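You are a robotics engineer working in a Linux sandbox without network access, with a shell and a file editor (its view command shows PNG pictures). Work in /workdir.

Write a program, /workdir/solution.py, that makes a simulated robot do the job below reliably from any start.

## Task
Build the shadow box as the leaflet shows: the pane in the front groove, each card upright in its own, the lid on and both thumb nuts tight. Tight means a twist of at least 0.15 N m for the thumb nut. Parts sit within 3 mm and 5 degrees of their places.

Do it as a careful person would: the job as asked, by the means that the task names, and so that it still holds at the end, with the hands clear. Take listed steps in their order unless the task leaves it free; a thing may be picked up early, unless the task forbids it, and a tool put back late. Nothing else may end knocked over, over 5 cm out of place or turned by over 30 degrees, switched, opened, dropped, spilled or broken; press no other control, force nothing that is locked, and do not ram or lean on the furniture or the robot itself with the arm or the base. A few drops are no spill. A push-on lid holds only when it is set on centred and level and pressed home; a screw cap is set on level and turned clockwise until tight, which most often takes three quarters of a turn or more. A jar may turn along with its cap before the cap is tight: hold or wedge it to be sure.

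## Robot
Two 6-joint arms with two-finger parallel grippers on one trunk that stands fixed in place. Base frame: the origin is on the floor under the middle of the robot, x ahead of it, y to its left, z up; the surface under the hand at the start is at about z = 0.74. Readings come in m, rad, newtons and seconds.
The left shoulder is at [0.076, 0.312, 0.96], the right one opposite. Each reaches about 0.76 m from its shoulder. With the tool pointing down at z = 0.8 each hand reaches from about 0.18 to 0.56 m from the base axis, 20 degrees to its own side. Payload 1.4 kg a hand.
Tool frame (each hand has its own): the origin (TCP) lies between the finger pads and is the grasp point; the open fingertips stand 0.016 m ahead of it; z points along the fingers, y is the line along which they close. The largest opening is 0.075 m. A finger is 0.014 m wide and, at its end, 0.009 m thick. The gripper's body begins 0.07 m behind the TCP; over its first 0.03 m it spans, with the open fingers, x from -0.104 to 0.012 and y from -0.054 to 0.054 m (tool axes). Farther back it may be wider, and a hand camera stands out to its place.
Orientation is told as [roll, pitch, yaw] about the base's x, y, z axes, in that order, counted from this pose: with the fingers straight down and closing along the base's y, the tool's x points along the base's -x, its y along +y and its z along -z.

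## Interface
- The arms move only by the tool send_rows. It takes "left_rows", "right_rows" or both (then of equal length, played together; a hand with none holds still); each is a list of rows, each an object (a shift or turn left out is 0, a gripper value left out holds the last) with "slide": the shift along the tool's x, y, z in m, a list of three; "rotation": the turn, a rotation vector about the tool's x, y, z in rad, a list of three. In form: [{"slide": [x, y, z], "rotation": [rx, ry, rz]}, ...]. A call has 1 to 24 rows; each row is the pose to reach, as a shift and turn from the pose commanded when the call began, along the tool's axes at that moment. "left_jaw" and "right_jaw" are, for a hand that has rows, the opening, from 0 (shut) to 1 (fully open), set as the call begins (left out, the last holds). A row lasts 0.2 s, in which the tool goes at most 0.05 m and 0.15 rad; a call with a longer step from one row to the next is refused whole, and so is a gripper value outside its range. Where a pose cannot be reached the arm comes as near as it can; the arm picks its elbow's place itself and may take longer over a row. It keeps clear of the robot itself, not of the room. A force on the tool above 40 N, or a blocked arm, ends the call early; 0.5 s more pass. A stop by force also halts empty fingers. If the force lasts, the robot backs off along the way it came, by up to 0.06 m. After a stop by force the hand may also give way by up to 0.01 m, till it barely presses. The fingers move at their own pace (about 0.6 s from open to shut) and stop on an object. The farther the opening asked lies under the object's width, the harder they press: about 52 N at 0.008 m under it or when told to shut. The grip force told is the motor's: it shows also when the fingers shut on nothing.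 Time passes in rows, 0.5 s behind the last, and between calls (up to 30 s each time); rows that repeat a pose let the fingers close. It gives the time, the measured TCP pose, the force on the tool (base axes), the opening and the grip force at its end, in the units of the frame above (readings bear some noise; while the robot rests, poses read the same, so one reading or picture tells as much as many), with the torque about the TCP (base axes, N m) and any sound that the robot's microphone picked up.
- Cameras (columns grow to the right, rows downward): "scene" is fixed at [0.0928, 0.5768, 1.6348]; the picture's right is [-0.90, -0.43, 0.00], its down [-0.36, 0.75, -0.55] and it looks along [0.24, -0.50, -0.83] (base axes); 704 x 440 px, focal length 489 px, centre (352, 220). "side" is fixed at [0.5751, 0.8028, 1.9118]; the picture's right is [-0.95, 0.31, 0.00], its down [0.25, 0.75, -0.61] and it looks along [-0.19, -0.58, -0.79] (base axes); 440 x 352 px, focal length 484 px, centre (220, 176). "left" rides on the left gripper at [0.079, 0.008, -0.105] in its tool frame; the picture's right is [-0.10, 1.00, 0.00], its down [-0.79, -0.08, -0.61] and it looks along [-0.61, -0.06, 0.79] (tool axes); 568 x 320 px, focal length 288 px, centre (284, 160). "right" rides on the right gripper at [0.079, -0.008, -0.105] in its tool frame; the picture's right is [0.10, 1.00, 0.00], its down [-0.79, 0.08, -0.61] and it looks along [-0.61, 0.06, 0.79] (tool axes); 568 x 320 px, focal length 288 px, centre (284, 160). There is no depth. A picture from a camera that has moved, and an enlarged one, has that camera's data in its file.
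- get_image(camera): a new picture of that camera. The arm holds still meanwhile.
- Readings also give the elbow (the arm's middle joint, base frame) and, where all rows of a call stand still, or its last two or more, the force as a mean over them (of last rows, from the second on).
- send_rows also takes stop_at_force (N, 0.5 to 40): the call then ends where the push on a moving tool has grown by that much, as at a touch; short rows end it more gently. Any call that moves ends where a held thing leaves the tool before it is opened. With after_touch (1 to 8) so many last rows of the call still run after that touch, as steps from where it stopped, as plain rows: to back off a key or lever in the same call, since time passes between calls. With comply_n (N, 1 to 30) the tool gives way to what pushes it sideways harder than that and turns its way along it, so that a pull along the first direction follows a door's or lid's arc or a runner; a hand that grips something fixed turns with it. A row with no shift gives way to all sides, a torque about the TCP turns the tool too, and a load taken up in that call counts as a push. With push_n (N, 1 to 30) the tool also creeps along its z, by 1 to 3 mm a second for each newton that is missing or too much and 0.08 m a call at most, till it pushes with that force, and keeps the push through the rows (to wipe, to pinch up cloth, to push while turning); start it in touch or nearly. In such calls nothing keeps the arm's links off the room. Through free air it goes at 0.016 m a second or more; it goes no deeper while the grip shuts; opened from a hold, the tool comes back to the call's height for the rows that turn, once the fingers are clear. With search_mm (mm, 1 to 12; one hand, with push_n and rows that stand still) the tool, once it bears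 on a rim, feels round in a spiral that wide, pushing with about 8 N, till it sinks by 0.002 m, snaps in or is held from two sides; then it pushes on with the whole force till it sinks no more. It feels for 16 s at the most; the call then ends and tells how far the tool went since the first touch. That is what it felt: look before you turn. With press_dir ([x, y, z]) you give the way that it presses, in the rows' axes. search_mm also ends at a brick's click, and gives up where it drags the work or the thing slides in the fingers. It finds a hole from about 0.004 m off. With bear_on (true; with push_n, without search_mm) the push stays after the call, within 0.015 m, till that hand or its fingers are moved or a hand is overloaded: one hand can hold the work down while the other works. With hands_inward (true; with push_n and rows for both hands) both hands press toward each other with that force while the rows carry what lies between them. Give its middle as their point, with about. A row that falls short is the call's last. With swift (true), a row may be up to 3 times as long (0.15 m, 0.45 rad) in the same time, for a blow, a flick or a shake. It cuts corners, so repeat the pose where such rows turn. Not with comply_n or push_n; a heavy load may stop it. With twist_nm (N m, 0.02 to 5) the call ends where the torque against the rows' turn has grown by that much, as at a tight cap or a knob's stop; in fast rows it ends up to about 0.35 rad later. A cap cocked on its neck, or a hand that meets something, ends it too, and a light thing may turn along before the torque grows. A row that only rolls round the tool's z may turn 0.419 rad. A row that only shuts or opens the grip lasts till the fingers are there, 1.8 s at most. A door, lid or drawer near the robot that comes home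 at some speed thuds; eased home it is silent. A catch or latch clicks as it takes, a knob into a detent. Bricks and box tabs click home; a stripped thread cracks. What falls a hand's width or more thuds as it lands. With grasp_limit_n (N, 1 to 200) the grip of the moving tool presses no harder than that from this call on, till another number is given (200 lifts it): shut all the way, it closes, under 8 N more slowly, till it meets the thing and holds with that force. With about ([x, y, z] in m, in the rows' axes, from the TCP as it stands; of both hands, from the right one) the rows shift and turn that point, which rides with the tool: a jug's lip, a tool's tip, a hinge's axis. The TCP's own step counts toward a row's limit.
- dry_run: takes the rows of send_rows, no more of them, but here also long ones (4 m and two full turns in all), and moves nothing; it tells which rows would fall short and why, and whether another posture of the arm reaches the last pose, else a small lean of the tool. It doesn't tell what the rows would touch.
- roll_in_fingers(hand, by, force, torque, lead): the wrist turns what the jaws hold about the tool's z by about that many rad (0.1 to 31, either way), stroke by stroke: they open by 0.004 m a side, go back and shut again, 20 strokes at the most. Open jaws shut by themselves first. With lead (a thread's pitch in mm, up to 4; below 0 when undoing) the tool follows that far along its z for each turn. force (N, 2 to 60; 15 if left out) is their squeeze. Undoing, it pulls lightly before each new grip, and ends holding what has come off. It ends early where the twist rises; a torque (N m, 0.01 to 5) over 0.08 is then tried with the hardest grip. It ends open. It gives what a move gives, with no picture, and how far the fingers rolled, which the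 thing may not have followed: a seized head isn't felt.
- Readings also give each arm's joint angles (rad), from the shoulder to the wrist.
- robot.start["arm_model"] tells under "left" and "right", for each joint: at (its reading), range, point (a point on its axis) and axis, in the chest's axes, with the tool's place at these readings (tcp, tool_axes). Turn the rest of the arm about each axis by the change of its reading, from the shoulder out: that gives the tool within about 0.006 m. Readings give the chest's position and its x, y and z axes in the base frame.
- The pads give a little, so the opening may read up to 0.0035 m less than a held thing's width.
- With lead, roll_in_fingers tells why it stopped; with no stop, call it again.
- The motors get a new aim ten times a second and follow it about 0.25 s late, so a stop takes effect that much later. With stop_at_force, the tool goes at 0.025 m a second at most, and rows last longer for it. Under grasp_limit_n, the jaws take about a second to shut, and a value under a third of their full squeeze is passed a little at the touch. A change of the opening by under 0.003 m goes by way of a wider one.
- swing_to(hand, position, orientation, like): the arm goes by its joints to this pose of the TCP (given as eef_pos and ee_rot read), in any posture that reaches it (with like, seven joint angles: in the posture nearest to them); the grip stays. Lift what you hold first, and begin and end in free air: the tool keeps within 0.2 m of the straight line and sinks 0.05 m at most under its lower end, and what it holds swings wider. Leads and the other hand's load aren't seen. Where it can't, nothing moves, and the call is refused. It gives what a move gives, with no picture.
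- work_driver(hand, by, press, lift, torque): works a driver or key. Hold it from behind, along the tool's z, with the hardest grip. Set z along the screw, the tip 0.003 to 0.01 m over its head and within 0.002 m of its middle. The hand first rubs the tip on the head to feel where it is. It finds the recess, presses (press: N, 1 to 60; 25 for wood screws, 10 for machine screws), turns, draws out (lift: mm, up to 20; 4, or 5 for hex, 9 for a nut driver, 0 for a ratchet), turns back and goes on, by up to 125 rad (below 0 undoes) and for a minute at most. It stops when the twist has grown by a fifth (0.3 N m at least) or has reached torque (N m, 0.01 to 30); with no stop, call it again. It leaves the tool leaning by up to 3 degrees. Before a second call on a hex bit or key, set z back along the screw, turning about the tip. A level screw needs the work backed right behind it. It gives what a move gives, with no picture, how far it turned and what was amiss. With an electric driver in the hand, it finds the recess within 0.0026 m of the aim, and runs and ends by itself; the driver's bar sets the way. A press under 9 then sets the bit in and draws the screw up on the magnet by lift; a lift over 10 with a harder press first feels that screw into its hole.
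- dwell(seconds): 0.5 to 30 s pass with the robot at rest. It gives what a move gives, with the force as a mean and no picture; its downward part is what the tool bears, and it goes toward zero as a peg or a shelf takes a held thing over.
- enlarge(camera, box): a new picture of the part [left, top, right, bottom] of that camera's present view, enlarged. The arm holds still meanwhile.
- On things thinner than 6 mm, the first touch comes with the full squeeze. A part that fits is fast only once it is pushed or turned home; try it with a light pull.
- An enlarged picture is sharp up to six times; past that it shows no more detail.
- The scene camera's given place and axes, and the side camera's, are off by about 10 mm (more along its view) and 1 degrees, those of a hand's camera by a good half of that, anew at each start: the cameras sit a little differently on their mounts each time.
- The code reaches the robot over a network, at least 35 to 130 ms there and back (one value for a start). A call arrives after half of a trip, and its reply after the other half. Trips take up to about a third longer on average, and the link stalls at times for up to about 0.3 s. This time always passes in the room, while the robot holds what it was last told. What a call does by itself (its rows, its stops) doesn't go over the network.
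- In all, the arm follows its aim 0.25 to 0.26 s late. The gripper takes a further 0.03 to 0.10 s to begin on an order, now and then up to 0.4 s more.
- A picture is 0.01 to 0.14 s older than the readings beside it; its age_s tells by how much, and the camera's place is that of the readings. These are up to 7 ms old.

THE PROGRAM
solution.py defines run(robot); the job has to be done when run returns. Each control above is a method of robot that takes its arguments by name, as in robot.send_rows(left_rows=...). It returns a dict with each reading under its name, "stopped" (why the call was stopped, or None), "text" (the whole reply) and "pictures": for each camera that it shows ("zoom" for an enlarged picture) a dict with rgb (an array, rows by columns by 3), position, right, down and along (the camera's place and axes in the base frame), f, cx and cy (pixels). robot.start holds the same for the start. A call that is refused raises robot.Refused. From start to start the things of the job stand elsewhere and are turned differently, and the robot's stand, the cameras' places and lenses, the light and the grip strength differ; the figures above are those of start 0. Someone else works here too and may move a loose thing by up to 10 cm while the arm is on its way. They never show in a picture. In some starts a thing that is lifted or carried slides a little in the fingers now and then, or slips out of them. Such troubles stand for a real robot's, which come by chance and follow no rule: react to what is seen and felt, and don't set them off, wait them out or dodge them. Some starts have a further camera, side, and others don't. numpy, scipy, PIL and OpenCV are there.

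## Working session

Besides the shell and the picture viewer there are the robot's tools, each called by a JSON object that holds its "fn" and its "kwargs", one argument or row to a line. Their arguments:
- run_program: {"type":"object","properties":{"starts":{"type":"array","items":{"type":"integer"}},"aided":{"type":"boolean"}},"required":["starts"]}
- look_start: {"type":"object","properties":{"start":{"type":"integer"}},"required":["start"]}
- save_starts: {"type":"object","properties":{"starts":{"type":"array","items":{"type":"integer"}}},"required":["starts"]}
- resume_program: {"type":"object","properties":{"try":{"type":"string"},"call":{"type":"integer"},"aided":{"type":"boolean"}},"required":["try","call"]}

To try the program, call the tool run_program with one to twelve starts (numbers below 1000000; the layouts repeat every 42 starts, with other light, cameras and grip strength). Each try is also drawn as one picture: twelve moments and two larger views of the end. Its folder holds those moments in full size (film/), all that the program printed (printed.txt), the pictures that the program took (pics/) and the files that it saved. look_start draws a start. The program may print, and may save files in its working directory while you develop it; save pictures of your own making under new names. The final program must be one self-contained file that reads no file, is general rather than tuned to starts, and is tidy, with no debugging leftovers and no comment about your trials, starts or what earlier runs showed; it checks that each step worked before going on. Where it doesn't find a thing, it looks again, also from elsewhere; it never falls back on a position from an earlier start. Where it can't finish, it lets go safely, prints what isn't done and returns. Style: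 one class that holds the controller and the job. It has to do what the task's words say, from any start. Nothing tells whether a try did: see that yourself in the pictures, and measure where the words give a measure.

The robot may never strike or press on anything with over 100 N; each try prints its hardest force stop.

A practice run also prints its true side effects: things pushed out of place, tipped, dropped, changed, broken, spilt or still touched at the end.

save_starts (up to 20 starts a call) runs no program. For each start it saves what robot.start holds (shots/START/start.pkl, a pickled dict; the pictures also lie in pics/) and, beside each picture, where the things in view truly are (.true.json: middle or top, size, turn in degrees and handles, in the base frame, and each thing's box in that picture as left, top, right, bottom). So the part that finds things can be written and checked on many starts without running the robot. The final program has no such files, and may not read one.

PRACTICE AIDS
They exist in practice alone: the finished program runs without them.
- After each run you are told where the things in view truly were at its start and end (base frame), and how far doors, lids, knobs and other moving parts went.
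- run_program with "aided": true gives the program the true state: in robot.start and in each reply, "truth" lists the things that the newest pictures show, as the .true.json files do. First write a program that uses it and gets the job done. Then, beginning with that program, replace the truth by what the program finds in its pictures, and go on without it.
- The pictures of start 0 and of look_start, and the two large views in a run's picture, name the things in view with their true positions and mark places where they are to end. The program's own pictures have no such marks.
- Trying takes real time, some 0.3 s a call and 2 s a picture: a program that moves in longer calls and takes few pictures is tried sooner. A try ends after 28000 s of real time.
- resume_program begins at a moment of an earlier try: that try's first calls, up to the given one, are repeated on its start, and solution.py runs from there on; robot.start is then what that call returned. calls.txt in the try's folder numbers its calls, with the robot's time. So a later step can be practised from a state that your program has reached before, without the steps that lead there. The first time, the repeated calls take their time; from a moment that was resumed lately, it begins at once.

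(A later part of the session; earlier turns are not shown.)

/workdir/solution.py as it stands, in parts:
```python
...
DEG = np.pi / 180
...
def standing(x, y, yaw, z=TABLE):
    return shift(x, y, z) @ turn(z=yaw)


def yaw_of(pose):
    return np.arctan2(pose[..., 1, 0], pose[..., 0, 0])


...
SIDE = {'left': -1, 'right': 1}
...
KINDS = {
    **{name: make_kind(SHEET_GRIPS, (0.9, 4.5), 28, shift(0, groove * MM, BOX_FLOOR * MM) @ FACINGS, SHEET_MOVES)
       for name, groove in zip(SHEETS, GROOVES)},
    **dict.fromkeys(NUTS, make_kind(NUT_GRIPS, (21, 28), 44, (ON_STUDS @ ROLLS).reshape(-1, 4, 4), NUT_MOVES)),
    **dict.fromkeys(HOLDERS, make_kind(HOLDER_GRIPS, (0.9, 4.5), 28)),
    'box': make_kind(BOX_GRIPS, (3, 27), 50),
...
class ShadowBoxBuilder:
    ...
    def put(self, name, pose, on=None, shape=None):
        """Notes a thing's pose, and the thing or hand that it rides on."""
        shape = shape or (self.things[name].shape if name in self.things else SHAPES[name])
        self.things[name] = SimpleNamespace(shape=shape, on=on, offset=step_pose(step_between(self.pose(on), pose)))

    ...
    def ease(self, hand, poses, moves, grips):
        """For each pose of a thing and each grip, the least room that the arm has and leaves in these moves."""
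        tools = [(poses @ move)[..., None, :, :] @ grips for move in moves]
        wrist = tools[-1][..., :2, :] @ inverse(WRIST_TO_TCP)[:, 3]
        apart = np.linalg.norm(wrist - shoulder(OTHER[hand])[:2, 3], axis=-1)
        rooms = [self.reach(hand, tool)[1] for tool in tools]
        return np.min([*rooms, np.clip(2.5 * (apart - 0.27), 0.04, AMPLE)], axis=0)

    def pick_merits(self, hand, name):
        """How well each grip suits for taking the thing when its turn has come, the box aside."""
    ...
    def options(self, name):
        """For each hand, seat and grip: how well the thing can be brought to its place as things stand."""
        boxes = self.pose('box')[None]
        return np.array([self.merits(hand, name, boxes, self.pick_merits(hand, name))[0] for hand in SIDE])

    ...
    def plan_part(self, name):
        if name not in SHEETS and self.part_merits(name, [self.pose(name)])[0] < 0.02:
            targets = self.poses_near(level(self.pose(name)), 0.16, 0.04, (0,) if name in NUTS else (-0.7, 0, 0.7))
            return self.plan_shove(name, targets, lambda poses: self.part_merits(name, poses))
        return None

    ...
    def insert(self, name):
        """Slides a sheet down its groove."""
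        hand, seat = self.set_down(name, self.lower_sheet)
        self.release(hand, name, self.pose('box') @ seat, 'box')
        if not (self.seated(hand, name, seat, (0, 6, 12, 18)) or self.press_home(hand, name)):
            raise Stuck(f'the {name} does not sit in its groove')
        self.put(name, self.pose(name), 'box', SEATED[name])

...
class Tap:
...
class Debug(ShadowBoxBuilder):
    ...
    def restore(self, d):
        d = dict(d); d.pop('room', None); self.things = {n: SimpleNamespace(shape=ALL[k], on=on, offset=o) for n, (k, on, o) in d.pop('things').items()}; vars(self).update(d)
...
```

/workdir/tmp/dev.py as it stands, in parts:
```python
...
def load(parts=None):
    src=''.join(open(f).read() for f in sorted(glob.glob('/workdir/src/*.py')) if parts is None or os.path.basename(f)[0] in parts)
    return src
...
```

```bash
cd /workdir && cat src/d_zgrips.py && grep -n -i "lid" runs/054_start473/log.txt | head -60; cat tmp/debug.py | head -150
```

```text
# ---------------------------------------------------------------- grips and seats

WIDEST, FINGERTIP = 75 * MM, 16 * MM


def pinches(walls, top, depth, spots, tilts):
    """Tool poses that pinch the top of walls which run along their x, each with how awkward it is."""
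    wall, spot, flip, tilt = grid(range(len(walls)), np.array(spots) * MM, (0, np.pi), np.array(tilts) * DEG).T
    tips = walls[wall.astype(int)] @ shift(spot, 0, (top - depth) * MM) @ turn(z=flip) @ DOWN @ turn(y=tilt)
    return tips @ shift(z=-FINGERTIP), 20 * spot ** 2 + 0.09 * (tilt / abs(tilt).max()) ** 2


def clear_of(shape, grips, opening):
    """Those of the grips whose open fingers do not meet the shape."""
    free = depth_in(shape, apply(grips[0], finger_balls(opening * MM, 5 * MM)[:, :3])).max(1) < -3 * MM
    return grips[0][free], grips[1][free]


def make_kind(grips, widths, opening, seats=None, moves=None):
    """How a kind of thing is gripped, what the jaws then read, its seats in the box and its moves there."""
    return SimpleNamespace(grips=grips[0], awkward=grips[1], widths=np.array(widths) * MM, opening=opening * MM,
                           seats=seats, moves=moves)


SHEET_DEPTH, SHEET_DROP, SHEET_HOVER = 14.0, 17.0, 122.0
THREAD_START, PITCH, NUT_JAWS = 6.0, 1 * MM, 40 * MM
TILTS, NUT_TILTS = (-42, -30, -20, -10, 0, 12), (0, 10, 17, 23, -13)
BOX_BOUNDS = SHAPES['box'].low, SHAPES['box'].high + [0, 0, (STUD_TOP - BOX_TOP) * MM]
BOX_WALLS = np.array([shift(y=53 * MM), *(FACINGS @ shift(77 * MM) @ turn(z=np.pi / 2))])
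ROLLS = turn(z=np.arange(0, 360, 20) * DEG)
ON_NUT = shift(z=6.5 * MM + FINGERTIP) @ DOWN
ON_STUDS = shift(np.array([[-STUD_X], [STUD_X]]) * MM, 0, (BOX_TOP + LID_THICK) * MM)
SHEET_GRIPS = pinches(SAME[None], SHEET_HIGH, SHEET_DEPTH, (-50, -25, 0, 25, 50), TILTS)
HOLDER_GRIPS = pinches(IN_SLOTS[:3], SHEET_HIGH, 20, (-30, 0, 30), TILTS)
BOX_GRIPS = clear_of(SHAPES['box'], pinches(BOX_WALLS, BOX_TOP, 25, (-35, 0, 35), TILTS), 50)
LID_GRIPS = pinches(turn(z=np.pi / 2)[None], LID_TOP, 16, (0,), TILTS)
NUT_GRIPS = pinches(ROLLS[:len(ROLLS) // 2], NUT_HIGH, 10.5, (0,), NUT_TILTS)
SHEET_MOVES = shift(z=np.array([SHEET_DROP, SHEET_HOVER]) * MM)
NUT_AIMS = shift(*ring(2, 0, sides=6).T * MM)
NUT_MOVES = np.array([turn(z=-0.6), turn(z=0.6), shift(z=0.03)])
KINDS = {
    **{name: make_kind(SHEET_GRIPS, (0.9, 4.5), 28, shift(0, groove * MM, BOX_FLOOR * MM) @ FACINGS, SHEET_MOVES)
       for name, groove in zip(SHEETS, GROOVES)},
    **dict.fromkeys(NUTS, make_kind(NUT_GRIPS, (21, 28), 44, (ON_STUDS @ ROLLS).reshape(-1, 4, 4), NUT_MOVES)),
    **dict.fromkeys(HOLDERS, make_kind(HOLDER_GRIPS, (0.9, 4.5), 28)),
    'box': make_kind(BOX_GRIPS, (3, 27), 50),
    'lid': make_kind(LID_GRIPS, (12, 18), 44, shift(z=BOX_TOP * MM) @ FACINGS, shift(z=np.array([0, 0.035]))),
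}
9: 44    59s   find lid 4 share 0.51 n 415  2.3s
10: 44    59s   SEEK lid True
18: 45    59s lid [0.286 0.162 0.743] 98 err [1.3 3.1 3.2] 0.9 tilt 0 []
29: 48    97s     slide l [3.2 3.9 -32.0] left [2.2 1.0 0.5][-0.1 -0.2 0.3] F [-0.1 -0.1 0.9] w 28.3
30: 49    98s     slide l [1.1 2.1 -24.5] left [0.9 0.6 0.5][-0.2 -0.2 0.1] F [0.4 -0.1 0.5] w 28.3
32: 51   100s     slide l [0.0 0.0 0.0] left [0.1 -0.6 0.5][0.1 0.0 -0.0] F [-2.2 0.6 0.2] w 1.6
33: 52   102s     slide l [-43.9 -8.2 -0.2] left [-0.5 -4.1 1.1][1.0 0.1 -0.8] F [2.4 -0.2 0.1] w 1.6
34: 53   103s     slide l [-3.9 -1.3 -1.1] left [-1.1 -2.8 0.2][0.8 0.0 -0.7] F [3.3 -0.8 -0.5] w 1.6
35: 54   104s     slide l [0.0 0.0 0.0] left [-0.1 -0.5 -0.1][0.2 -0.0 0.0] F [3.1 -0.5 1.0] w 1.6
36: 56   107s     slide l [0.0 0.0 60.0] left [0.3 1.3 -2.4][-0.5 -0.2 0.1] F [0.8 0.8 -0.5] w 27.8
44: 61   122s     slide l [2.6 -1.9 -26.7] left [-2.1 1.2 -0.1][-0.2 -0.3 0.4] F [2.4 -0.8 -0.7] w 49.5
45: 62   124s     slide l [1.1 -2.0 -23.2] left [0.0 0.3 1.4][0.0 -0.2 0.2] F [-0.6 1.1 1.5] w 49.5
47: 64   127s     slide l [0.0 0.0 26.0] left [-4.4 11.7 -2.3][-3.0 -0.8 1.7] F [-1.5 1.2 -0.1] w 23.9
48: 66   136s     slide l [44.3 -126.4 1.2] left [-15.9 -26.2 8.4][5.1 -3.6 -4.1] F [-6.9 9.0 8.2] w 5.0
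49: 67   137s     slide l [16.6 -26.3 -6.4] left [-15.9 -25.5 8.4][5.4 -3.4 -3.7] F [-7.1 7.4 12.3] w 5.0
50: 68   138s     slide l [16.8 -25.5 -6.3] left [-16.0 -25.4 8.1][5.4 -3.4 -3.3] F [-6.8 9.1 15.9] w 5.0
51: 69   139s     slide l [17.0 -25.4 -6.0] left [-15.5 -26.1 7.3][5.4 -3.4 -2.7] F [-2.9 5.2 20.2] w 5.0
52: 70   140s     slide l [16.5 -25.9 -5.3] left [-15.8 -25.5 6.3][5.5 -3.6 -2.7] F [-8.4 9.5 22.6] w 5.0
54: 71   142s     slide l [0.0 0.0 -26.0] left [4.2 -10.9 24.0][0.7 0.5 0.3] F [-2.4 3.6 12.3] w 5.3
55: 73   146s     slide l [0.0 0.0 50.0] left [1.0 20.7 -16.8][-3.2 0.0 2.3] F [-4.3 4.0 -1.9] w 50.3
67: 78   165s     slide r [-5.8 2.0 -30.7] left [2.3 -2.0 0.4][-0.1 0.3 -0.5] F [-2.2 -0.5 -1.0] w 50.0
68: 79   167s     slide r [-2.7 1.3 -24.4] left [0.7 -0.9 0.7][-0.1 0.2 -0.4] F [0.6 0.8 0.5] w 50.0
70: 81   170s     slide r [0.0 0.0 26.0] left [3.6 11.7 -11.2][-3.6 1.2 -0.2] F [-1.7 -1.2 -11.6] w 24.2
71: 83   177s     slide r [34.9 -38.8 9.6] left [4.7 5.7 -3.7][-2.6 1.6 -0.1] F [2.8 0.8 -10.3] w 24.2
72: 84   178s     slide r [-4.8 5.9 3.3] left [5.2 6.1 -3.3][-2.6 1.5 -0.2] F [0.6 0.0 -9.7] w 24.2
73: 85   178s     slide r [-5.2 6.3 2.9] left [4.6 5.0 -2.8][-1.8 1.1 0.1] F [2.0 0.9 -11.3] w 24.2
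74: 86   179s     slide r [-4.6 5.1 2.5] left [4.3 4.4 -2.2][-1.4 1.0 0.1] F [5.1 2.4 -9.7] w 24.2
75: 87   180s     slide r [-4.4 4.4 2.0] left [2.6 2.7 -1.7][-0.9 0.5 -0.0] F [-4.9 -2.7 -11.5] w 24.2
76: 88   182s     slide r [0.0 0.0 -26.0] left [-1.8 1.3 6.3][0.9 -0.5 -0.0] F [4.8 -1.2 -1.3] w 24.2
77: 90   184s     slide r [0.0 0.0 40.0] left [0.3 -5.7 2.4][1.9 0.0 0.2] F [0.1 -0.2 -0.2] w 50.4
83: 94   197s     slide l [-7.9 1.7 -21.7] left [-4.8 -4.9 -5.8][0.9 0.5 0.1] F [2.1 -0.1 0.5] w 27.9
84: 95   198s     slide l [-5.0 -0.6 7.4] left [-3.2 -5.1 -4.8][1.0 0.5 -0.3] F [1.4 -0.6 -0.8] w 27.9
85: 96   199s     slide l [-5.3 -0.1 5.6] left [-0.5 -3.7 -3.1][0.7 0.5 -0.3] F [2.3 -0.4 -0.6] w 27.9
86: 97   200s     slide l [-4.0 1.0 2.6] left [-0.1 -2.2 -2.4][0.4 0.5 -0.4] F [-1.6 0.1 -0.5] w 27.9
87: 98   201s     slide l [-2.4 1.2 -22.2] left [0.4 -2.0 2.1][0.4 0.3 -0.2] F [0.1 -0.2 0.7] w 27.9
88: 99   202s     slide l [-1.8 -1.5 -1.8] left [0.4 -1.8 0.3][0.1 0.4 -0.4] F [-4.0 -0.8 0.5] w 27.9
90:101   206s     slide l [-19.9 0.9 124.6] left [-0.7 0.5 -2.9][0.1 -0.0 0.1] F [-1.2 0.5 -0.9] w 1.6
98:108   223s     slide l [2.4 6.7 -32.0] left [-1.0 0.3 0.4][-0.2 -0.8 0.6] F [3.2 -0.6 0.7] w 1.6
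99:109   224s     slide l [0.3 -1.1 0.4] left [-0.7 0.5 0.5][0.0 -0.1 0.1] F [4.3 -1.5 0.2] w 1.6
100:110   224s     slide l [0.5 -0.9 0.1] left [-0.7 1.0 -0.7][-0.1 -0.2 0.1] F [0.3 -0.6 -0.6] w 1.6
101:111   225s     slide l [1.0 -0.1 1.0] left [0.9 -0.1 0.3][0.1 -0.0 -0.1] F [-2.3 -0.1 -1.1] w 1.6
106:114   228s     slide l [0.1 0.4 -17.1] left [0.8 -1.0 0.2][-0.1 0.1 0.1] F [2.4 -0.8 0.3] w 1.6
111:117   231s     slide l [-0.9 0.3 -33.2] left [1.3 -0.9 2.1][-0.2 0.2 0.2] F [0.6 -0.1 0.5] w 1.6
116:120   235s     slide l [-0.4 -0.4 -37.2] left [2.6 1.1 0.3][-0.4 0.2 0.1] F [-0.8 0.5 0.5] w 1.6
117:122   238s     slide l [0.0 0.0 60.0] left [0.1 -2.0 -1.2][0.2 0.1 -0.2] F [-2.3 1.4 0.1] w 16.5
130:128   248s     slide r [-4.9 2.7 -15.2] left [2.4 -2.1 -0.2][-0.1 -1.2 -0.3] F [5.1 1.8 -0.3] w 28.3
131:129   249s     slide r [-2.9 1.1 -24.9] left [-0.0 0.8 0.0][-0.1 -0.9 -0.0] F [-1.4 -0.4 -0.5] w 28.3
132:130   250s     slide r [0.7 0.3 -0.0] left [0.7 0.4 -0.5][0.0 -0.6 -0.1] F [3.2 1.5 -0.9] w 28.3
134:132   253s     slide r [0.0 0.0 37.9] left [-0.8 0.8 -1.4][-0.0 -0.0 0.0] F [0.8 0.6 -1.2] w 1.7
141:139   271s     slide r [-0.6 -4.3 -23.2] left [-1.1 1.6 1.5][-0.6 -0.4 0.0] F [1.3 1.1 0.1] w 1.7
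142:140   272s     slide r [-1.6 1.7 -0.7] left [-0.7 0.9 0.7][-0.4 -0.4 0.1] F [-2.6 -1.3 -2.2] w 1.7
143:141   273s     slide r [-0.9 1.0 -0.3] left [-2.2 -0.4 -1.4][0.0 -0.1 -0.1] F [4.1 1.9 0.1] w 1.7
144:142   273s     slide r [0.4 1.1 2.3] left [-0.1 0.4 0.4][-0.2 0.1 0.0] F [-4.0 -2.5 -2.2] w 1.7
149:145   277s     slide r [-0.2 -1.0 -17.2] left [-0.7 0.6 -1.3][-0.1 0.1 -0.1] F [4.1 2.0 0.6] w 1.7
154:148   280s     slide r [-0.6 0.2 -31.3] left [0.4 -0.6 -1.3][0.0 0.0 0.3] F [-2.8 -1.4 -1.0] w 1.7
159:151   284s     slide r [-0.4 0.6 -33.1] left [2.6 0.1 3.6][-0.3 -0.1 0.2] F [0.2 0.4 0.4] w 1.7
160:153   287s     slide r [0.0 0.0 60.0] left [0.6 2.5 0.7][-0.4 0.2 0.2] F [-2.7 -1.9 -1.9] w 16.8
172:158   296s     slide l [-0.4 -2.4 -28.6] left [0.8 -0.3 -0.2][0.0 -0.6 -0.1] F [0.5 0.3 1.7] w 28.4
173:159   297s     slide l [-0.5 0.7 -24.4] left [1.3 0.2 0.4][-0.0 -0.6 -0.0] F [0.3 -0.5 1.5] w 28.4
175:161   301s     slide l [0.0 0.0 130.0] left [-0.3 -1.2 -1.8][0.0 0.0 -0.2] F [-1.5 -0.4 -1.2] w 1.6


# ================= development harness =================
import pickle, time, traceback, os
np.set_printoptions(precision=4, suppress=True, linewidth=170)
TRUE = {'box': 'box frame', 'pane': 'front pane', 'lid': 'frame lid', 'leaflet': 'shadow box leaflet', 'holder': 'card holder', 'nut': 'thumb nut'}
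def fmt(a, k=1, d=1): return '[' + ' '.join(f'{x * k:.{d}f}' for x in np.ravel(a)) + ']'
def fstep(a, b):
    s = step_between(a, b); return fmt(s[:3], 1e3) + fmt(s[3:], 1 / DEG)
class Tap:
    def __init__(s, robot):
        s.r, s.start, s.Refused, s.n, s.truth, s.t, s.calls = robot, robot.start, robot.Refused, 0, [], 0, []
    def __getattr__(s, name):
        def call(**kw):
            try: r = getattr(s.r, name)(**kw)
            except s.Refused as e: log('REFUSED', e); raise
            s.n += 1; s.t = r.get('t', s.t)
            if r.get('pictures'): s.truth = r.get('truth', [])
            s.calls.append((s.n, name, {k: (len(v) if k.endswith('rows') else v) for k, v in kw.items()}, {k: v for k, v in r.items() if k != 'pictures'}))
            if r.get('stopped') or name not in ('send_rows', 'get_image', 'enlarge') or any(w in r['text'] for w in ('out of reach', 'sound', 'heard')) or 'search_mm' in kw:
                log('  !', name, '|', ' '.join(l for l in r['text'].split('\n') if not l.startswith(('left_', 'right_', 't:', 'chest', 'truth')) and 'joints allow' not in l)[:330])
            return r
        return call
LOG = []
def log(*a):
    LOG.append(f'{TAP.n:3d} {TAP.t:5.0f}s ' + ' '.join(str(x) for x in a))
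class Debug(ShadowBoxBuilder):
    shots = 0
    def true_of(self, name):
        key = TRUE.get(name.split()[-1], name + ' card'); shape = self.things[name].shape
        mid = apply(self.pose(name), (shape.low + shape.high) / 2)
        c = [t for t in TAP.truth if t['name'] == key]
        if not c: return ''
        t = min(c, key=lambda t: np.linalg.norm(mid - t['centre']))
        return f"err {fmt(mid - t['centre'] + ([0, 0, .0095] if name == 'box' else np.zeros(3)), 1e3)} {wrap(yaw_of(self.pose(name)) / DEG - t['yaw'], 180):.1f} tilt {t.get('tilt')}"
    def look(self, hand, around=None):
        v = super().look(hand, around); v.n = TAP.n
        return v
    def find(self, name, views, guesses, *a, **kw):
        t = time.process_time(); f = super().find(name, views, guesses, *a, **kw)
        if len(views) <= 2 and not self.unseen[2:3] or len(views) > 2:
            log('  find', name, [v.n for v in views] if len(views) < 4 else len(views), f'share {f.share:.2f} n {f.count:.0f}', fstep(self.pose(name), f.pose) if name in self.things or name in SIDE else '', f'{time.process_time() - t:.1f}s')
            parts = kw.get('parts') or self.parts(name)
            for v in views if len(views) <= 2 else (): self.draw(v, [(s, f.pose @ o) for s, o in parts], name)
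        return f
    def draw(self, v, items, tag):
        im = cv2.resize(np.clip(v.image, 0, 255).astype(np.uint8)[:, :, ::-1], None, fx=1.5, fy=1.5, interpolation=cv2.INTER_CUBIC)
        for shape, pose in items:
            e = visible_edges(v, shape, pose, v.blockers + items, False, 900)
            for p, o in zip(e.pixels, e.border): cv2.circle(im, tuple(int(round(x * 16)) for x in ((p + .5) * 1.5 - .5)), 12, (0, 255, 0) if o else (255, 0, 255), -1, cv2.LINE_AA, 4)
        cv2.imwrite(f'f{v.n:03d}_{tag.replace(" ", "")}.jpg', im)
    def calibrate_joints(self, views, radius):
        r = super().calibrate_joints(views, radius); log('cal', len(r), 'of', len(views), *[fmt(self.offsets[h], 1 / DEG) for h in SIDE]); return r
    def slide(self, hand, goal, *a, **kw):
        t0 = self.tool(hand); r = super().slide(hand, goal, *a, **kw)
        if VERBOSE: log('    slide', hand[0], fmt(goal[:3, 3] - t0[:3, 3], 1e3), 'left', fstep(self.tool(hand), goal), 'F', fmt(self.now[hand + '_ft_force']), f'w {self.opening(hand) * 1e3:.1f}')
        return r
    def travel(self, hand, goal, *a, **kw):
        r = super().travel(hand, goal, *a, **kw)
        if len(self.unseen) < 3: log('    travel' if r else 'TRAVEL FAILED', hand[0], fmt(goal[:3, 3], 1, 3), 'left', fmt(goal[:3, 3] - self.tool(hand)[:3, 3], 1e3), f'room {self.reach(hand, goal)[1]:.2f} free {self.space(hand)(self.joints(hand)) * 1e3:.0f} w {self.opening(hand) * 1e3:.1f}')
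        return r
    def grasp(self, hand, name, grip):
        log('GRASP', name, hand, fmt(grip[:3, 3], 1e3, 0), f'tilt {np.degrees(np.arcsin(grip[2, 0])):.0f}'); r = super().grasp(hand, name, grip); log('  grasped', r, f'w {self.opening(hand) * 1e3:.1f}'); return r
    def shove(self, name, plan):
        log('SHOVE', name, fstep(level(self.pose(name)), plan[2])); super().shove(name, plan); log('  shoved, off', fstep(plan[2], self.pose(name)), self.true_of(name))
    def align(self, hand, name):
        self.save('a'); LOG.pop()
        r = super().align(hand, name); k = KINDS[name]
        seat = min(k.seats, key=lambda s: sum(gap(self.pose('box') @ s, self.pose(name)) * np.array([1, .05])))
        tb = [t for t in TAP.truth if t['name'] == 'box frame']; tn = [t for t in TAP.truth if t['name'] == TRUE.get(name.split()[-1], name + ' card')]; tr = ''
        if tb and tn:
            tn = min(tn, key=lambda t: np.linalg.norm(t['centre'] - self.pose(name)[:3, 3])); B = standing(*tb[0]['centre'][:2], tb[0]['yaw'] * DEG) @ seat
            sh = self.things[name].shape; mid = (sh.low + sh.high) / 2
            tr = 'mid believed ' + fmt(apply(inverse(self.pose('box') @ seat) @ self.pose(name), mid) - mid, 1e3) + ' true ' + fmt(apply(inverse(B), tn['centre']) - mid, 1e3) + f" tilt {tn['tilt']}"
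        log('  ALIGN', r, fstep(self.pose('box') @ seat, self.pose(name)), tr); return r
    def inspect(self, hand, name, seat, heights):
        self.save('i'); LOG.pop(); STATES[TAP.n]['args'] = hand, name, seat, heights
        r = super().inspect(hand, name, seat, heights); log('  INSPECT', name, r and fmt([r.aside, r.low, r.high], 1e3), self.truth_in_box(name, seat)); return r
    def truth_in_box(self, name, seat):
        tb = [t for t in TAP.truth if t['name'] == 'box frame']; tn = [t for t in TAP.truth if t['name'] == TRUE.get(name.split()[-1], name + ' card')]
        if not (tb and tn): return ''
        tn = min(tn, key=lambda t: np.linalg.norm(t['centre'] - self.pose(name)[:3, 3])); B = standing(*tb[0]['centre'][:2], tb[0]['yaw'] * DEG) @ seat
        sh = self.things[name].shape; mid = (sh.low + sh.high) / 2
        return 'true ' + fmt(apply(inverse(B), tn['centre']) - mid, 1e3) + f" yaw {tn['yaw']} tilt {tn['tilt']} box {tb[0]['centre'][:2]} {tb[0]['yaw']}"
    def roll(self, hand, seat, end, *a, **kw):
        r = super().roll(hand, seat, end, *a, **kw)
        if kw: log(f'  roll {r[0]:.2f} {r[1]} w {self.opening(hand) * 1e3:.1f} F', fmt(self.now[hand + '_ft_force']), 'T', fmt(self.now[hand + '_wrist_torque'], 1, 2))
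        return r
    def tighten(self, hand, seat, start):
        name = STEPS[len(self.done)]; t = self.truth_in_box(name, seat); t0 = self.tool(hand); r = super().tighten(hand, seat, start); log('  TIGHTEN', r, fstep(t0, self.tool(hand)), t); return r
    def regrip(self, hand, name, seat, angle):
        super().regrip(hand, name, seat, angle); log('  regrip', fstep(self.round_stud(seat, angle), self.tool(hand)), f'w {self.opening(hand) * 1e3:.1f}', self.truth_in_box(name, seat)); self.save('g'); LOG.pop()
    def carry_out(self, name):
        try: return super().carry_out(name)
        except Exception: log('EXC', traceback.format_exc()); raise
    def hunt(self, name): log('HUNT', name); super().hunt(name)
    def seek(self, name, views):
        r = super().seek(name, views); log('  SEEK', name, r); return r
    def fetch(self, name): self.save('before ' + name); return super().fetch(name)
    def play(self, hand, *a, **kw):
        held = self.family(hand)
        try: return super().play(hand, *a, **kw)
        except Slipped:
            log('SLIPPED', held); self.save('slipped'); TAP.get_image(camera='scene'); log([t for t in TAP.truth if held[0].split()[-1] in t['name']]); raise
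    def save(self, tag):
        d = {k: v for k, v in vars(self).items() if k not in ('robot', 'things', 'now', 'replay', 'room')}
        d['things'] = {n: ([k for k, s in ALL.items() if s is t.shape][0], t.on, t.offset) for n, t in self.things.items()}
        STATES[TAP.n] = pickle.loads(pickle.dumps(d)); log('== ', tag, f'real {time.time() - T0:.0f}s cpu {time.process_time():.0f}s')
    def restore(self, d):
        d = dict(d); d.pop('room', None); self.things = {n: SimpleNamespace(shape=ALL[k], on=on, offset=o) for n, (k, on, o) in d.pop('things').items()}; vars(self).update(d)
    def survey(self):
        if self.things: return
        try: super().survey()
        except Exception: log('EXC', traceback.format_exc()); raise
        TAP.get_image(camera='scene')
        for n in self.things:
            if self.things[n].on is None: log(n, fmt(self.pose(n)[:3, 3], 1, 3), f'{yaw_of(self.pose(n)) / DEG:.0f}', self.true_of(n), self.family(n)[1:])
        log('wall', self.unseen[0][2][1]); self.save('survey')
ALL = {**SHAPES, **{'seated ' + k: s for k, s in SEATED.items()}}
STATES = {}; VERBOSE = True; RESUME = None
def run(robot):
    global TAP, T0
    TAP = Tap(robot); T0 = time.time()
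    if RESUME:
        folder, call = RESUME; TAP.start = pickle.load(open(f'/workdir/runs/{folder}/start.pkl', 'rb'))
        states, calls = pickle.load(open(f'/workdir/runs/{folder}/dump.pkl', 'rb'))[:2]
        TAP.calls = [c for c in calls if c[0] <= call]; TAP.n = call; STATES.update({k: v for k, v in states.items() if k <= call})
    pickle.dump(dict(TAP.start), open('start.pkl', 'wb'))
    try:
        b = Debug(TAP)
        if RESUME: b.restore(states[max(k for k in states if k <= call)]); b.now = [c[3] for c in TAP.calls if 'left_joint angles' in c[3]][-1]
        main(b)
    except Exception:
        log(traceback.format_exc()); print(traceback.format_exc()[-600:])
    log(f'end real {time.time() - T0:.0f}s cpu {time.process_time():.0f}s')
    open('log.txt', 'w').write('\n'.join(LOG) + '\n'); pickle.dump((STATES, TAP.calls), open('dump.pkl', 'wb'))
```

```bash
cd /workdir && tail -n 75 runs/054_start473/log.txt | cut -c1-230
```

```text
327   580s     slide r [-0.8 -0.0 0.6] left [-0.6 1.1 -0.0][0.2 0.0 -0.0] F [-2.7 -1.6 -2.4] w 1.6
328   581s     slide r [-1.1 0.4 0.3] left [-0.4 0.9 0.4][-0.1 0.2 0.1] F [1.8 1.8 -0.4] w 1.6
329   582s     slide r [-0.9 0.5 -0.2] left [0.2 0.1 0.3][0.0 0.2 0.2] F [0.2 0.6 -1.2] w 1.6
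331   582s   find box [330] share 0.55 n 780 [0.3 1.5 0.6][0.6 -0.7 -0.2] 0.6s
331   582s   find box [331] share 0.61 n 465 [0.6 0.9 0.9][-0.2 0.1 -0.3] 0.4s
331   582s   find right [331, 330] share 0.46 n 151 [-1.1 -0.1 -0.1][0.0 0.4 0.1] 0.1s
331   582s   ALIGN True [0.8 1.2 104.6][-0.2 0.4 0.3] mid believed [1.1 1.3 104.6] true [1.2 1.0 105.0] tilt 1
332   585s     slide r [1.2 -1.2 -16.7] left [0.3 0.6 0.6][-0.2 -0.3 0.1] F [-1.1 -0.5 -0.9] w 1.6
334   585s   find box [333] share 0.55 n 775 [-0.2 0.1 -0.7][0.7 -0.9 0.1] 0.6s
334   585s   find box [334] share 0.62 n 532 [0.7 1.1 -0.4][-0.1 -0.1 -0.2] 0.4s
334   585s   find right [334, 333] share 0.47 n 145 [-0.4 -0.0 0.2][-0.1 0.1 0.1] 0.1s
334   585s   ALIGN True [0.0 0.4 88.9][-0.1 0.2 0.2] mid believed [0.2 0.4 88.9] true [0.3 0.0 89.0] tilt 0
335   589s     slide r [-0.0 0.0 -33.9] left [0.4 -0.6 1.4][0.0 -0.2 0.1] F [-0.1 0.1 0.5] w 1.6
337   589s   find box [336] share 0.57 n 758 [-0.7 -0.9 -0.9][0.5 -1.1 0.3] 0.7s
337   589s   find box [337] share 0.67 n 687 [0.4 -0.6 0.0][0.0 -0.3 -0.1] 0.7s
337   589s   find right [337, 336] share 0.42 n 116 [-0.7 0.2 0.8][0.0 1.0 -0.1] 0.2s
337   589s   ALIGN True [-1.6 0.0 55.9][-0.1 1.1 0.2] mid believed [-0.7 0.1 55.9] true [0.3 0.0 57.0] tilt 0
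338   593s     slide r [-0.3 0.1 -35.0] left [-0.7 0.3 0.5][-0.3 0.3 0.4] F [0.9 1.3 2.0] w 1.6
340   596s     slide r [0.0 0.0 60.0] left [-0.4 -0.4 -2.2][0.0 0.0 0.1] F [-0.2 -1.1 -1.5] w 16.7
342   596s   find box [341] share 0.56 n 774 [-0.1 -0.4 -0.8][0.4 -0.9 0.3] 0.8s
342   596s   find box [342] share 0.66 n 602 [-0.4 -1.2 0.8][0.1 -0.2 0.2] 0.6s
342   596s   find pane [342, 341] share 0.53 n 134 [0.2 -0.1 2.2][-0.1 -0.1 0.1] 0.1s
342   596s   find pane [342, 341] share 0.53 n 134 [0.2 -0.1 2.2][-0.1 -0.1 0.1] 0.1s
342   596s   find pane [342, 341] share 0.50 n 139 [-0.6 -0.9 16.0][-0.2 -0.8 0.6] 0.2s
342   596s   find pane [342, 341] share 0.50 n 139 [-0.5 -0.8 16.0][-0.2 -0.8 0.6] 0.1s
342   596s   INSPECT pane [0.3 2.1 2.4] true [0.3 0.0 0.0] yaw 89.0 tilt 0 box [0.437, 0.008] -91.0
342   596s ==  before lid real 1518s cpu 247s
342   596s GRASP lid left [0 3 26] tilt -10
343   601s     travel r [0.386 -0.215 1.246] left [-0.2 -6.1 0.1] room 0.54 free 77 w 75.0
344   604s     travel l [0.284 0.162 0.824] left [-4.9 2.2 0.7] room 0.78 free 30 w 43.6
345   604s   find lid [345] share 0.15 n 38 [-1.0 7.0 -2.0][-0.8 -0.1 0.5] 0.1s
345   604s   find lid [345] share 0.54 n 137 [-17.4 6.7 -2.2][-0.6 0.6 -0.2] 0.2s
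346   606s     slide l [-9.4 -15.8 -32.4] left [-1.1 1.2 0.5][-0.1 -0.8 -0.1] F [1.0 -0.4 -0.3] w 43.6
347   608s     slide l [1.0 1.4 -24.3] left [-1.2 1.2 0.7][-0.3 -0.6 -0.1] F [-0.3 -0.2 1.2] w 43.6
350   612s     slide l [0.0 0.0 55.0] left [-0.8 -1.7 -0.8][-0.1 0.1 0.1] F [0.4 -0.1 -2.1] w 44.3
350   612s   grasped False w 44.3
350   612s GRASP lid left [0 3 26] tilt -10
351   613s     travel l [0.279 0.144 0.822] left [-0.2 -0.0 -0.0] room 0.79 free 30 w 44.3
352   613s   find lid [352] share 0.01 n 3 [0.5 -1.7 -1.0][-0.2 -0.4 -0.4] 0.1s
352   613s   find lid [352] share 0.63 n 149 [-43.5 22.5 0.1][-0.1 -0.2 0.4] 0.3s
352   613s   grasped False w 44.3
352   613s GRASP lid left [0 0 26] tilt -0
353   616s     travel l [0.265 0.098 0.823] left [-2.1 -0.7 -0.1] room 0.81 free 21 w 44.3
354   616s   find lid [354] share 0.53 n 163 [0.4 0.3 0.1][0.4 0.3 0.3] 0.1s
355   618s     slide l [-2.2 -0.2 -31.0] left [0.0 0.2 1.3][0.6 0.1 -0.2] F [-2.0 1.2 1.3] w 44.3
356   619s     slide l [-0.1 0.2 -25.3] left [-0.4 0.3 0.6][0.3 -0.1 0.1] F [-0.8 -0.5 1.3] w 44.3
357   621s   grasped True w 14.9
358   623s     slide l [0.0 0.0 130.0] left [1.7 -1.4 -2.6][0.0 -0.0 0.2] F [0.5 0.6 -1.8] w 14.9
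358   623s TRAVEL FAILED l [0.445 0.012 0.922] left [178.0 -87.3 26.4] room -0.20 free 39 w 14.9
358   623s TRAVEL FAILED l [0.445 0.012 0.922] left [178.0 -87.3 26.4] room -0.20 free 39 w 14.9
358   623s TRAVEL FAILED l [0.445 0.012 0.922] left [178.0 -87.3 26.4] room -0.20 free 39 w 14.9
358   623s TRAVEL FAILED l [0.445 0.012 0.922] left [178.0 -87.3 26.4] room -0.20 free 39 w 14.9
358   623s TRAVEL FAILED l [0.445 0.012 0.922] left [178.0 -87.3 26.4] room -0.20 free 39 w 14.9
358   623s TRAVEL FAILED l [0.445 0.012 0.922] left [178.0 -87.3 26.4] room -0.20 free 39 w 14.9
358   623s EXC Traceback (most recent call last):
  File "solution.py", line 1980, in carry_out
    try: return super().carry_out(name)
                ~~~~~~~~~~~~~~~~~^^^^^^
  File "solution.py", line 1853, in carry_out
    return step(name)
  File "solution.py", line 1685, in put_lid_on
    hand, seat = self.set_down(name, self.lower_lid)
                 ~~~~~~~~~~~~~^^^^^^^^^^^^^^^^^^^^^^
  File "solution.py", line 1629, in set_down
    raise Stuck(f'the {name} does not go into its place')
<run_path>.Stuck: the lid does not go into its place

359   624s     travel r [0.386 -0.215 1.246] left [-0.0 -2.5 -1.4] room 0.54 free 77 w 75.0
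360   626s     slide l [0.0 0.0 100.0] left [-1.5 -1.7 -0.9][-0.1 0.1 -0.2] F [-0.7 0.8 -1.8] w 14.9
361   628s     travel l [0.265 0.097 0.803] left [0.3 0.9 0.0] room 0.89 free 22 w 14.9
362   630s     slide l [0.3 0.9 -35.0] left [0.7 1.5 0.8][-0.1 0.1 -0.1] F [-0.3 1.3 0.4] w 14.9
364   633s     slide l [0.0 0.0 60.0] left [0.4 -1.4 -1.9][0.1 -0.1 0.1] F [-0.2 0.4 -1.2] w 43.9
365   636s     travel l [0.332 0.234 1.023] left [0.2 1.1 1.4] room 0.54 free 100 w 74.9
365   636s DONE ['backing', 'sky', 'mountain', 'hill', 'village', 'fir', 'snow', 'pane']
365   636s end real 1545s cpu 250s
```

```bash
cd /workdir && sed -n 36,82p runs/054_start473/log.txt | cut -c1-300; cat mk.sh; cat tmp/main.py; ls tmp/*.py | tr '\n' ' ' | cut -c1-1500
```

```text
 56   107s     slide l [0.0 0.0 60.0] left [0.3 1.3 -2.4][-0.5 -0.2 0.1] F [0.8 0.8 -0.5] w 27.8
 57   107s   find village holder [57] share 0.71 n 676 [1.8 0.5 0.6][-0.5 0.2 -0.5] 0.6s
 57   107s   shoved, off [0.9 5.5 0.6][-0.5 0.2 -1.2] err [2.4 5.1 0.6] 0.6 tilt 0
 57   107s SHOVE box [33.9 36.1 0.0][0.0 0.0 95.1]
 58   118s     travel r [0.293 -0.240 1.091] left [-1.4 -2.2 -1.0] room 0.14 free 81 w 75.1
 58   118s GRASP box left [77 -5 109] tilt -20
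 59   120s     travel l [0.401 0.065 0.904] left [0.4 -2.1 2.6] room 0.53 free 22 w 49.5
 60   120s   find box [60] share 0.76 n 395 [-1.9 0.5 1.5][0.6 -0.2 0.2] 0.2s
 61   122s     slide l [2.6 -1.9 -26.7] left [-2.1 1.2 -0.1][-0.2 -0.3 0.4] F [2.4 -0.8 -0.7] w 49.5
 62   124s     slide l [1.1 -2.0 -23.2] left [0.0 0.3 1.4][0.0 -0.2 0.2] F [-0.6 1.1 1.5] w 49.5
 63   125s   grasped True w 24.4
 64   127s     slide l [0.0 0.0 26.0] left [-4.4 11.7 -2.3][-3.0 -0.8 1.7] F [-1.5 1.2 -0.1] w 23.9
 66   136s     slide l [44.3 -126.4 1.2] left [-15.9 -26.2 8.4][5.1 -3.6 -4.1] F [-6.9 9.0 8.2] w 5.0
 67   137s     slide l [16.6 -26.3 -6.4] left [-15.9 -25.5 8.4][5.4 -3.4 -3.7] F [-7.1 7.4 12.3] w 5.0
 68   138s     slide l [16.8 -25.5 -6.3] left [-16.0 -25.4 8.1][5.4 -3.4 -3.3] F [-6.8 9.1 15.9] w 5.0
 69   139s     slide l [17.0 -25.4 -6.0] left [-15.5 -26.1 7.3][5.4 -3.4 -2.7] F [-2.9 5.2 20.2] w 5.0
 70   140s     slide l [16.5 -25.9 -5.3] left [-15.8 -25.5 6.3][5.5 -3.6 -2.7] F [-8.4 9.5 22.6] w 5.0
 71   142s   ! send_rows | stops so far: 1, the hardest at 41 N stopped in row 7 (left hand): the force on the tool passed its limit at 41 N (the readings are from after the stop); the commanded pose is now the measured one
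 71   142s     slide l [0.0 0.0 -26.0] left [4.2 -10.9 24.0][0.7 0.5 0.3] F [-2.4 3.6 12.3] w 5.3
 73   146s     slide l [0.0 0.0 50.0] left [1.0 20.7 -16.8][-3.2 0.0 2.3] F [-4.3 4.0 -1.9] w 50.3
 74   146s   find box [74] share 0.13 n 58 [-4.4 2.6 -0.1][0.1 0.0 -1.5] 0.2s
 74   146s   find box [74] share 0.17 n 51 [-4.0 -10.9 -0.6][0.2 0.1 8.9] 0.5s
 74   146s   find box [74] share 0.70 n 459 [43.7 71.8 0.4][0.2 -0.4 -65.6] 0.8s
 74   146s   find box [74] share 0.70 n 459 [43.7 71.8 0.4][0.2 -0.4 -65.6] 0.3s
 74   146s   SEEK box True
 74   146s   shoved, off [-1.4 46.4 0.4][0.2 -0.4 -65.9] err [6.4 5.8 2.4] 1.1 tilt 0
 74   146s SHOVE box [42.9 -17.6 0.0][0.0 0.0 65.9]
 75   160s     travel l [0.303 0.241 1.298] left [-12.5 10.2 1.1] room 0.14 free 100 w 74.5
 75   160s GRASP box right [77 -0 110] tilt -0
 76   163s     travel r [0.416 -0.009 0.906] left [-4.2 2.1 0.1] room 0.20 free 21 w 50.0
 77   163s   find box [77] share 0.86 n 581 [1.6 -2.6 0.2][-0.9 -0.1 0.2] 0.3s
 78   165s     slide r [-5.8 2.0 -30.7] left [2.3 -2.0 0.4][-0.1 0.3 -0.5] F [-2.2 -0.5 -1.0] w 50.0
 79   167s     slide r [-2.7 1.3 -24.4] left [0.7 -0.9 0.7][-0.1 0.2 -0.4] F [0.6 0.8 0.5] w 50.0
 80   168s   grasped True w 24.2
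 81   170s     slide r [0.0 0.0 26.0] left [3.6 11.7 -11.2][-3.6 1.2 -0.2] F [-1.7 -1.2 -11.6] w 24.2
 83   177s     slide r [34.9 -38.8 9.6] left [4.7 5.7 -3.7][-2.6 1.6 -0.1] F [2.8 0.8 -10.3] w 24.2
 84   178s     slide r [-4.8 5.9 3.3] left [5.2 6.1 -3.3][-2.6 1.5 -0.2] F [0.6 0.0 -9.7] w 24.2
 85   178s     slide r [-5.2 6.3 2.9] left [4.6 5.0 -2.8][-1.8 1.1 0.1] F [2.0 0.9 -11.3] w 24.2
 86   179s     slide r [-4.6 5.1 2.5] left [4.3 4.4 -2.2][-1.4 1.0 0.1] F [5.1 2.4 -9.7] w 24.2
 87   180s     slide r [-4.4 4.4 2.0] left [2.6 2.7 -1.7][-0.9 0.5 -0.0] F [-4.9 -2.7 -11.5] w 24.2
 88   182s     slide r [0.0 0.0 -26.0] left [-1.8 1.3 6.3][0.9 -0.5 -0.0] F [4.8 -1.2 -1.3] w 24.2
 90   184s     slide r [0.0 0.0 40.0] left [0.3 -5.7 2.4][1.9 0.0 0.2] F [0.1 -0.2 -0.2] w 50.4
 91   184s   find box [91] share 0.82 n 551 [4.1 1.9 1.9][-0.3 0.5 -0.3] 0.3s
 91   184s   shoved, off [8.1 2.0 1.9][-0.3 0.5 -0.3] err [5.3 3.3 3.9] 0.7 tilt 0
 91   184s GRASP backing left [-11 0 98] tilt -42
 92   195s     travel l [0.540 0.275 0.899] left [-8.5 -0.8 9.8] room 0.30 free 27 w 27.9
 93   195s   find village holder [93] share 0.57 n 414 [-2.1 2.1 -1.2][0.6 -0.3 -0.4] 0.5s
#!/bin/bash
# mk.sh [main-file]: development build
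cat src/*.py tmp/debug.py ${1:-tmp/main.py} > solution.py && python -c "import solution"
def main(b):
    b.build(); log('DONE', b.done)
tmp/_built.py tmp/all.py tmp/ba.py tmp/base.py tmp/core.py tmp/d1.py tmp/d2.py tmp/debug.py tmp/dev.py tmp/dims.py tmp/dry1.py tmp/dry2.py tmp/dry3.py tmp/dv.py tmp/e0.py tmp/e1.py tmp/e2.py tmp/e3.py tmp/e4.py tmp/e5.py tmp/e6.py tmp/e7.py tmp/e8.py tmp/ed.py tmp/fc.py tmp/fing.py tmp/j1.py tmp/j2.py tmp/j3.py tmp/judge.py tmp/k1.py tmp/k2.py tmp/k3.py tmp/k4.py tmp/k5.py tmp/kin.py tmp/kin0.py tmp/ksim.py tmp/l1.py tmp/lag.py tmp/m_drop.py tmp/m_dry.py tmp/m_leaf.py tmp/m_lean.py tmp/m_nut.py tmp/m_p.py tmp/m_r.py tmp/m_relay.py tmp/m_step.py tmp/main.py tmp/mc.py tmp/mem.py tmp/mont.py tmp/moved.py tmp/nb.py tmp/nute.py tmp/nuteval.py tmp/nutn.py tmp/nuts.py tmp/nutstat.py tmp/nutz.py tmp/o1.py tmp/o2.py tmp/o3.py tmp/o4.py tmp/o5.py tmp/o6.py tmp/o7.py tmp/o8.py tmp/o9.py tmp/off.py tmp/old.py tmp/out.py tmp/p1.py tmp/pl.py tmp/q.py tmp/q1.py tmp/q2.py tmp/q3.py tmp/q4.py tmp/q5.py tmp/q6.py tmp/r1.py tmp/r2.py tmp/reach.py tmp/rect.py tmp/s1.py tmp/sc.py tmp/sc2.py tmp/sheet.py tmp/sl.py tmp/st.py tmp/sum.py tmp/t1.py tmp/t2.py tmp/t3.py tmp/t4.py tmp/t5.py tmp/t6.py tmp/t7.py tmp/t8.py tmp/t9.py tmp/x1.py tmp/x2.py tmp/z_run.py 
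```

```bash
cd /workdir && cat tmp/off.py; cat > tmp/q7.py <<'E'
import sys, pickle
sys.path.insert(0, '/workdir')
import solution as S
from solution import *
f = 'runs/054_start473'
class R: start = pickle.load(open(f + '/start.pkl', 'rb')); Refused = Exception
S.TAP = S.Tap(R); S.T0 = 0
states, calls = pickle.load(open(f + '/dump.pkl', 'rb'))[:2]
b = Debug(S.TAP); b.restore(states[342]); b.now = [c[3] for c in calls if c[0] <= 342 and 'left_joint angles' in c[3]][-1]
print(b.pose('box')[:3, 3], yaw_of(b.pose('box')) / DEG)
for pose in (b.pose('lid'), standing(0.262, 0.095, 98 * DEG)):
    b.put('lid', pose)
    print(pose[:3, 3]); t = b.options('lid')
    for h, hand in enumerate(SIDE):
        print(hand, 'pick', b.pick_merits(hand, 'lid')); print(t[h])
        print('place', b.ease(hand, b.pose('box') @ KINDS['lid'].seats, KINDS['lid'].moves, KINDS['lid'].grips))
print(KINDS['lid'].awkward)
print(b.plan_part('lid'))
E
python tmp/q7.py
```

```text
"""offline: rebuild builder + views from a run folder"""
import sys, glob, json, pickle, os, time
import numpy as np, cv2
from PIL import Image
src = ''.join(open(f).read() for f in sorted(glob.glob('/workdir/src/*.py'))) + open('/workdir/tmp/debug.py').read()
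open('/workdir/tmp/_built.py', 'w').write(src)
exec(compile(src, '/workdir/tmp/_built.py', 'exec'))
def loadpic(path):
    d = json.load(open(path[:-4] + '.json')); d['rgb'] = np.array(Image.open(path).convert('RGB')); return d
class Replay:
    Refused = Exception
    def __init__(s, run):
        s.run = run
        s.states, s.calls = pickle.load(open(run + '/dump.pkl', 'rb'))[:2]
        n = int(run.split('start')[-1])
        pics = sorted(glob.glob(run + '/pics/*.png'))
        s.pics = [p for p in pics if not os.path.basename(p).startswith('000_')]
        if os.path.exists(run + '/start.pkl'): s.start = pickle.load(open(run + '/start.pkl', 'rb'))
        else: s.start = pickle.load(open(f'/workdir/shots/{n}/start.pkl', 'rb'))
        s.shots = [c for c in s.calls if c[1] in ('get_image', 'enlarge')]
        s.pic_of = {c[0]: p for c, p in zip(s.shots[::-1], s.pics[::-1])}
        s.at = None
    def get_image(s, **kw):
        c = s.at; return {**c[3], 'pictures': {'x': loadpic(s.pic_of[c[0]])}}
    enlarge = get_image
def builder(run):
    global TAP, T0
    r = Replay(run); TAP = Tap(r); T0 = time.time(); b = Debug(TAP); b.replay = r
    return b
def view_at(b, n):
    r = b.replay; c = [c for c in r.shots if c[0] == n][0]; r.at = c; b.now = ([r.start] + [x[3] for x in r.calls if x[0] < n and 'left_joint angles' in x[3]])[-1]; TAP.n = n - 1
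    return b.look(c[2]['camera'])
def all_views(b, upto=10 ** 9):
    return [view_at(b, c[0]) for c in b.replay.shots if c[2]['camera'] in SIDE and c[0] <= upto]
def overlay(v, items, k=1.5):
    im = cv2.resize(np.clip(v.image, 0, 255).astype(np.uint8)[:, :, ::-1], None, fx=k, fy=k, interpolation=cv2.INTER_CUBIC)
    for shape, pose in items:
        e = visible_edges(v, shape, pose, v.arms + items, False, 900)
        for p, o in zip(e.pixels, e.border): cv2.circle(im, tuple(int(round(x * 16)) for x in ((p + .5) * k - .5)), 12, (0, 255, 0) if o else (255, 0, 255), -1, cv2.LINE_AA, 4)
    return im
def sheet(ims, cols, path='/workdir/tmp/a.png'):
    h, w = ims[0].shape[:2]; ims = [cv2.resize(i, (w, h)) for i in ims]
    ims = ims + [np.zeros_like(ims[0])] * (-len(ims) % cols)
    cv2.imwrite(path, np.vstack([np.hstack(ims[i:i + cols]) for i in range(0, len(ims), cols)]))
def flush():
    print('\n'.join(LOG)); LOG.clear()
def calibrated(s, run=None):
    b = builder(run or f'/workdir/runs/009_start{s}'); views = all_views(b)[:12]
    b.restore(pickle.load(open(f'/workdir/tmp/cal{s}.pkl', 'rb'))); b.aim_views(views)
    TAP.truth = [t for c in b.replay.shots for t in c[3].get('truth', [])]
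    return b, views
[0.4425 0.0129 0.7414] -90.18730347431669
[0.2862 0.1621 0.7432]
left pick [-0.6274 -0.5162 -0.4207 -0.3233 -0.2252 -0.1085 -0.2534 -0.1592 -0.0446  0.1012  0.3     0.3   ]
[[-1.     -1.     -1.     -1.     -1.     -1.     -1.     -1.     -1.     -0.4307 -0.3741 -0.3354]
 [-1.     -1.     -1.     -1.     -1.     -1.     -1.     -1.     -1.      0.0908 -0.2048 -0.5479]]
place [[ 0.25    0.25    0.25    0.0959 -0.2048 -0.5405 -0.8542 -0.6124 -0.4942 -0.4256 -0.3741 -0.328 ]
 [-0.8542 -0.6124 -0.4942 -0.4256 -0.3741 -0.328   0.25    0.25    0.25    0.0959 -0.2048 -0.5405]]
right pick [-0.6547 -0.3185 -0.1538 -0.0518  0.0117  0.0719 -0.233  -0.1372 -0.0199  0.09   -0.0226 -0.3374]
[[-1.     -1.     -1.     -1.     -0.2836 -0.6459 -1.     -1.     -1.     -0.405  -1.     -1.    ]
 [-1.     -1.     -1.     -1.     -0.3457 -0.3045 -1.     -1.     -1.     -0.1088 -1.     -1.    ]]
place [[ 0.25    0.25    0.25   -0.1037 -0.2836 -0.6385 -0.9531 -0.6145 -0.4907 -0.3999 -0.3457 -0.2972]
 [-0.9531 -0.6145 -0.4907 -0.3999 -0.3457 -0.2972  0.25    0.25    0.25   -0.1037 -0.2836 -0.6385]]
[0.262 0.095 0.74 ]
left pick [-0.4394 -0.2938 -0.1763 -0.0632 -0.0933 -0.2242 -0.462  -0.3716 -0.2518 -0.0926  0.0932  0.3   ]
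[[-1.     -1.     -1.     -1.     -1.     -1.     -1.     -1.     -1.     -1.     -0.3741 -0.3354]
 [-1.     -1.     -1.     -1.     -1.     -1.     -1.     -1.     -1.     -1.     -0.2048 -0.5479]]
place [[ 0.25    0.25    0.25    0.0959 -0.2048 -0.5405 -0.8542 -0.6124 -0.4942 -0.4256 -0.3741 -0.328 ]
 [-0.8542 -0.6124 -0.4942 -0.4256 -0.3741 -0.328   0.25    0.25    0.25    0.0959 -0.2048 -0.5405]]
right pick [-0.4276 -0.2394 -0.1444 -0.0618 -0.0632 -0.194  -0.4862 -0.3447 -0.2188 -0.0537  0.1512  0.2307]
[[-1.     -1.     -1.     -1.     -1.     -1.     -1.     -1.     -1.     -1.     -0.3457 -0.3045]
 [-1.     -1.     -1.     -1.     -1.     -1.     -1.     -1.     -1.     -1.     -0.2836 -0.6459]]
place [[ 0.25    0.25    0.25   -0.1037 -0.2836 -0.6385 -0.9531 -0.6145 -0.4907 -0.3999 -0.3457 -0.2972]
 [-0.9531 -0.6145 -0.4907 -0.3999 -0.3457 -0.2972  0.25    0.25    0.25   -0.1037 -0.2836 -0.6385]]
[0.09   0.0459 0.0204 0.0051 0.     0.0073 0.09   0.0459 0.0204 0.0051 0.     0.0073]
None
```

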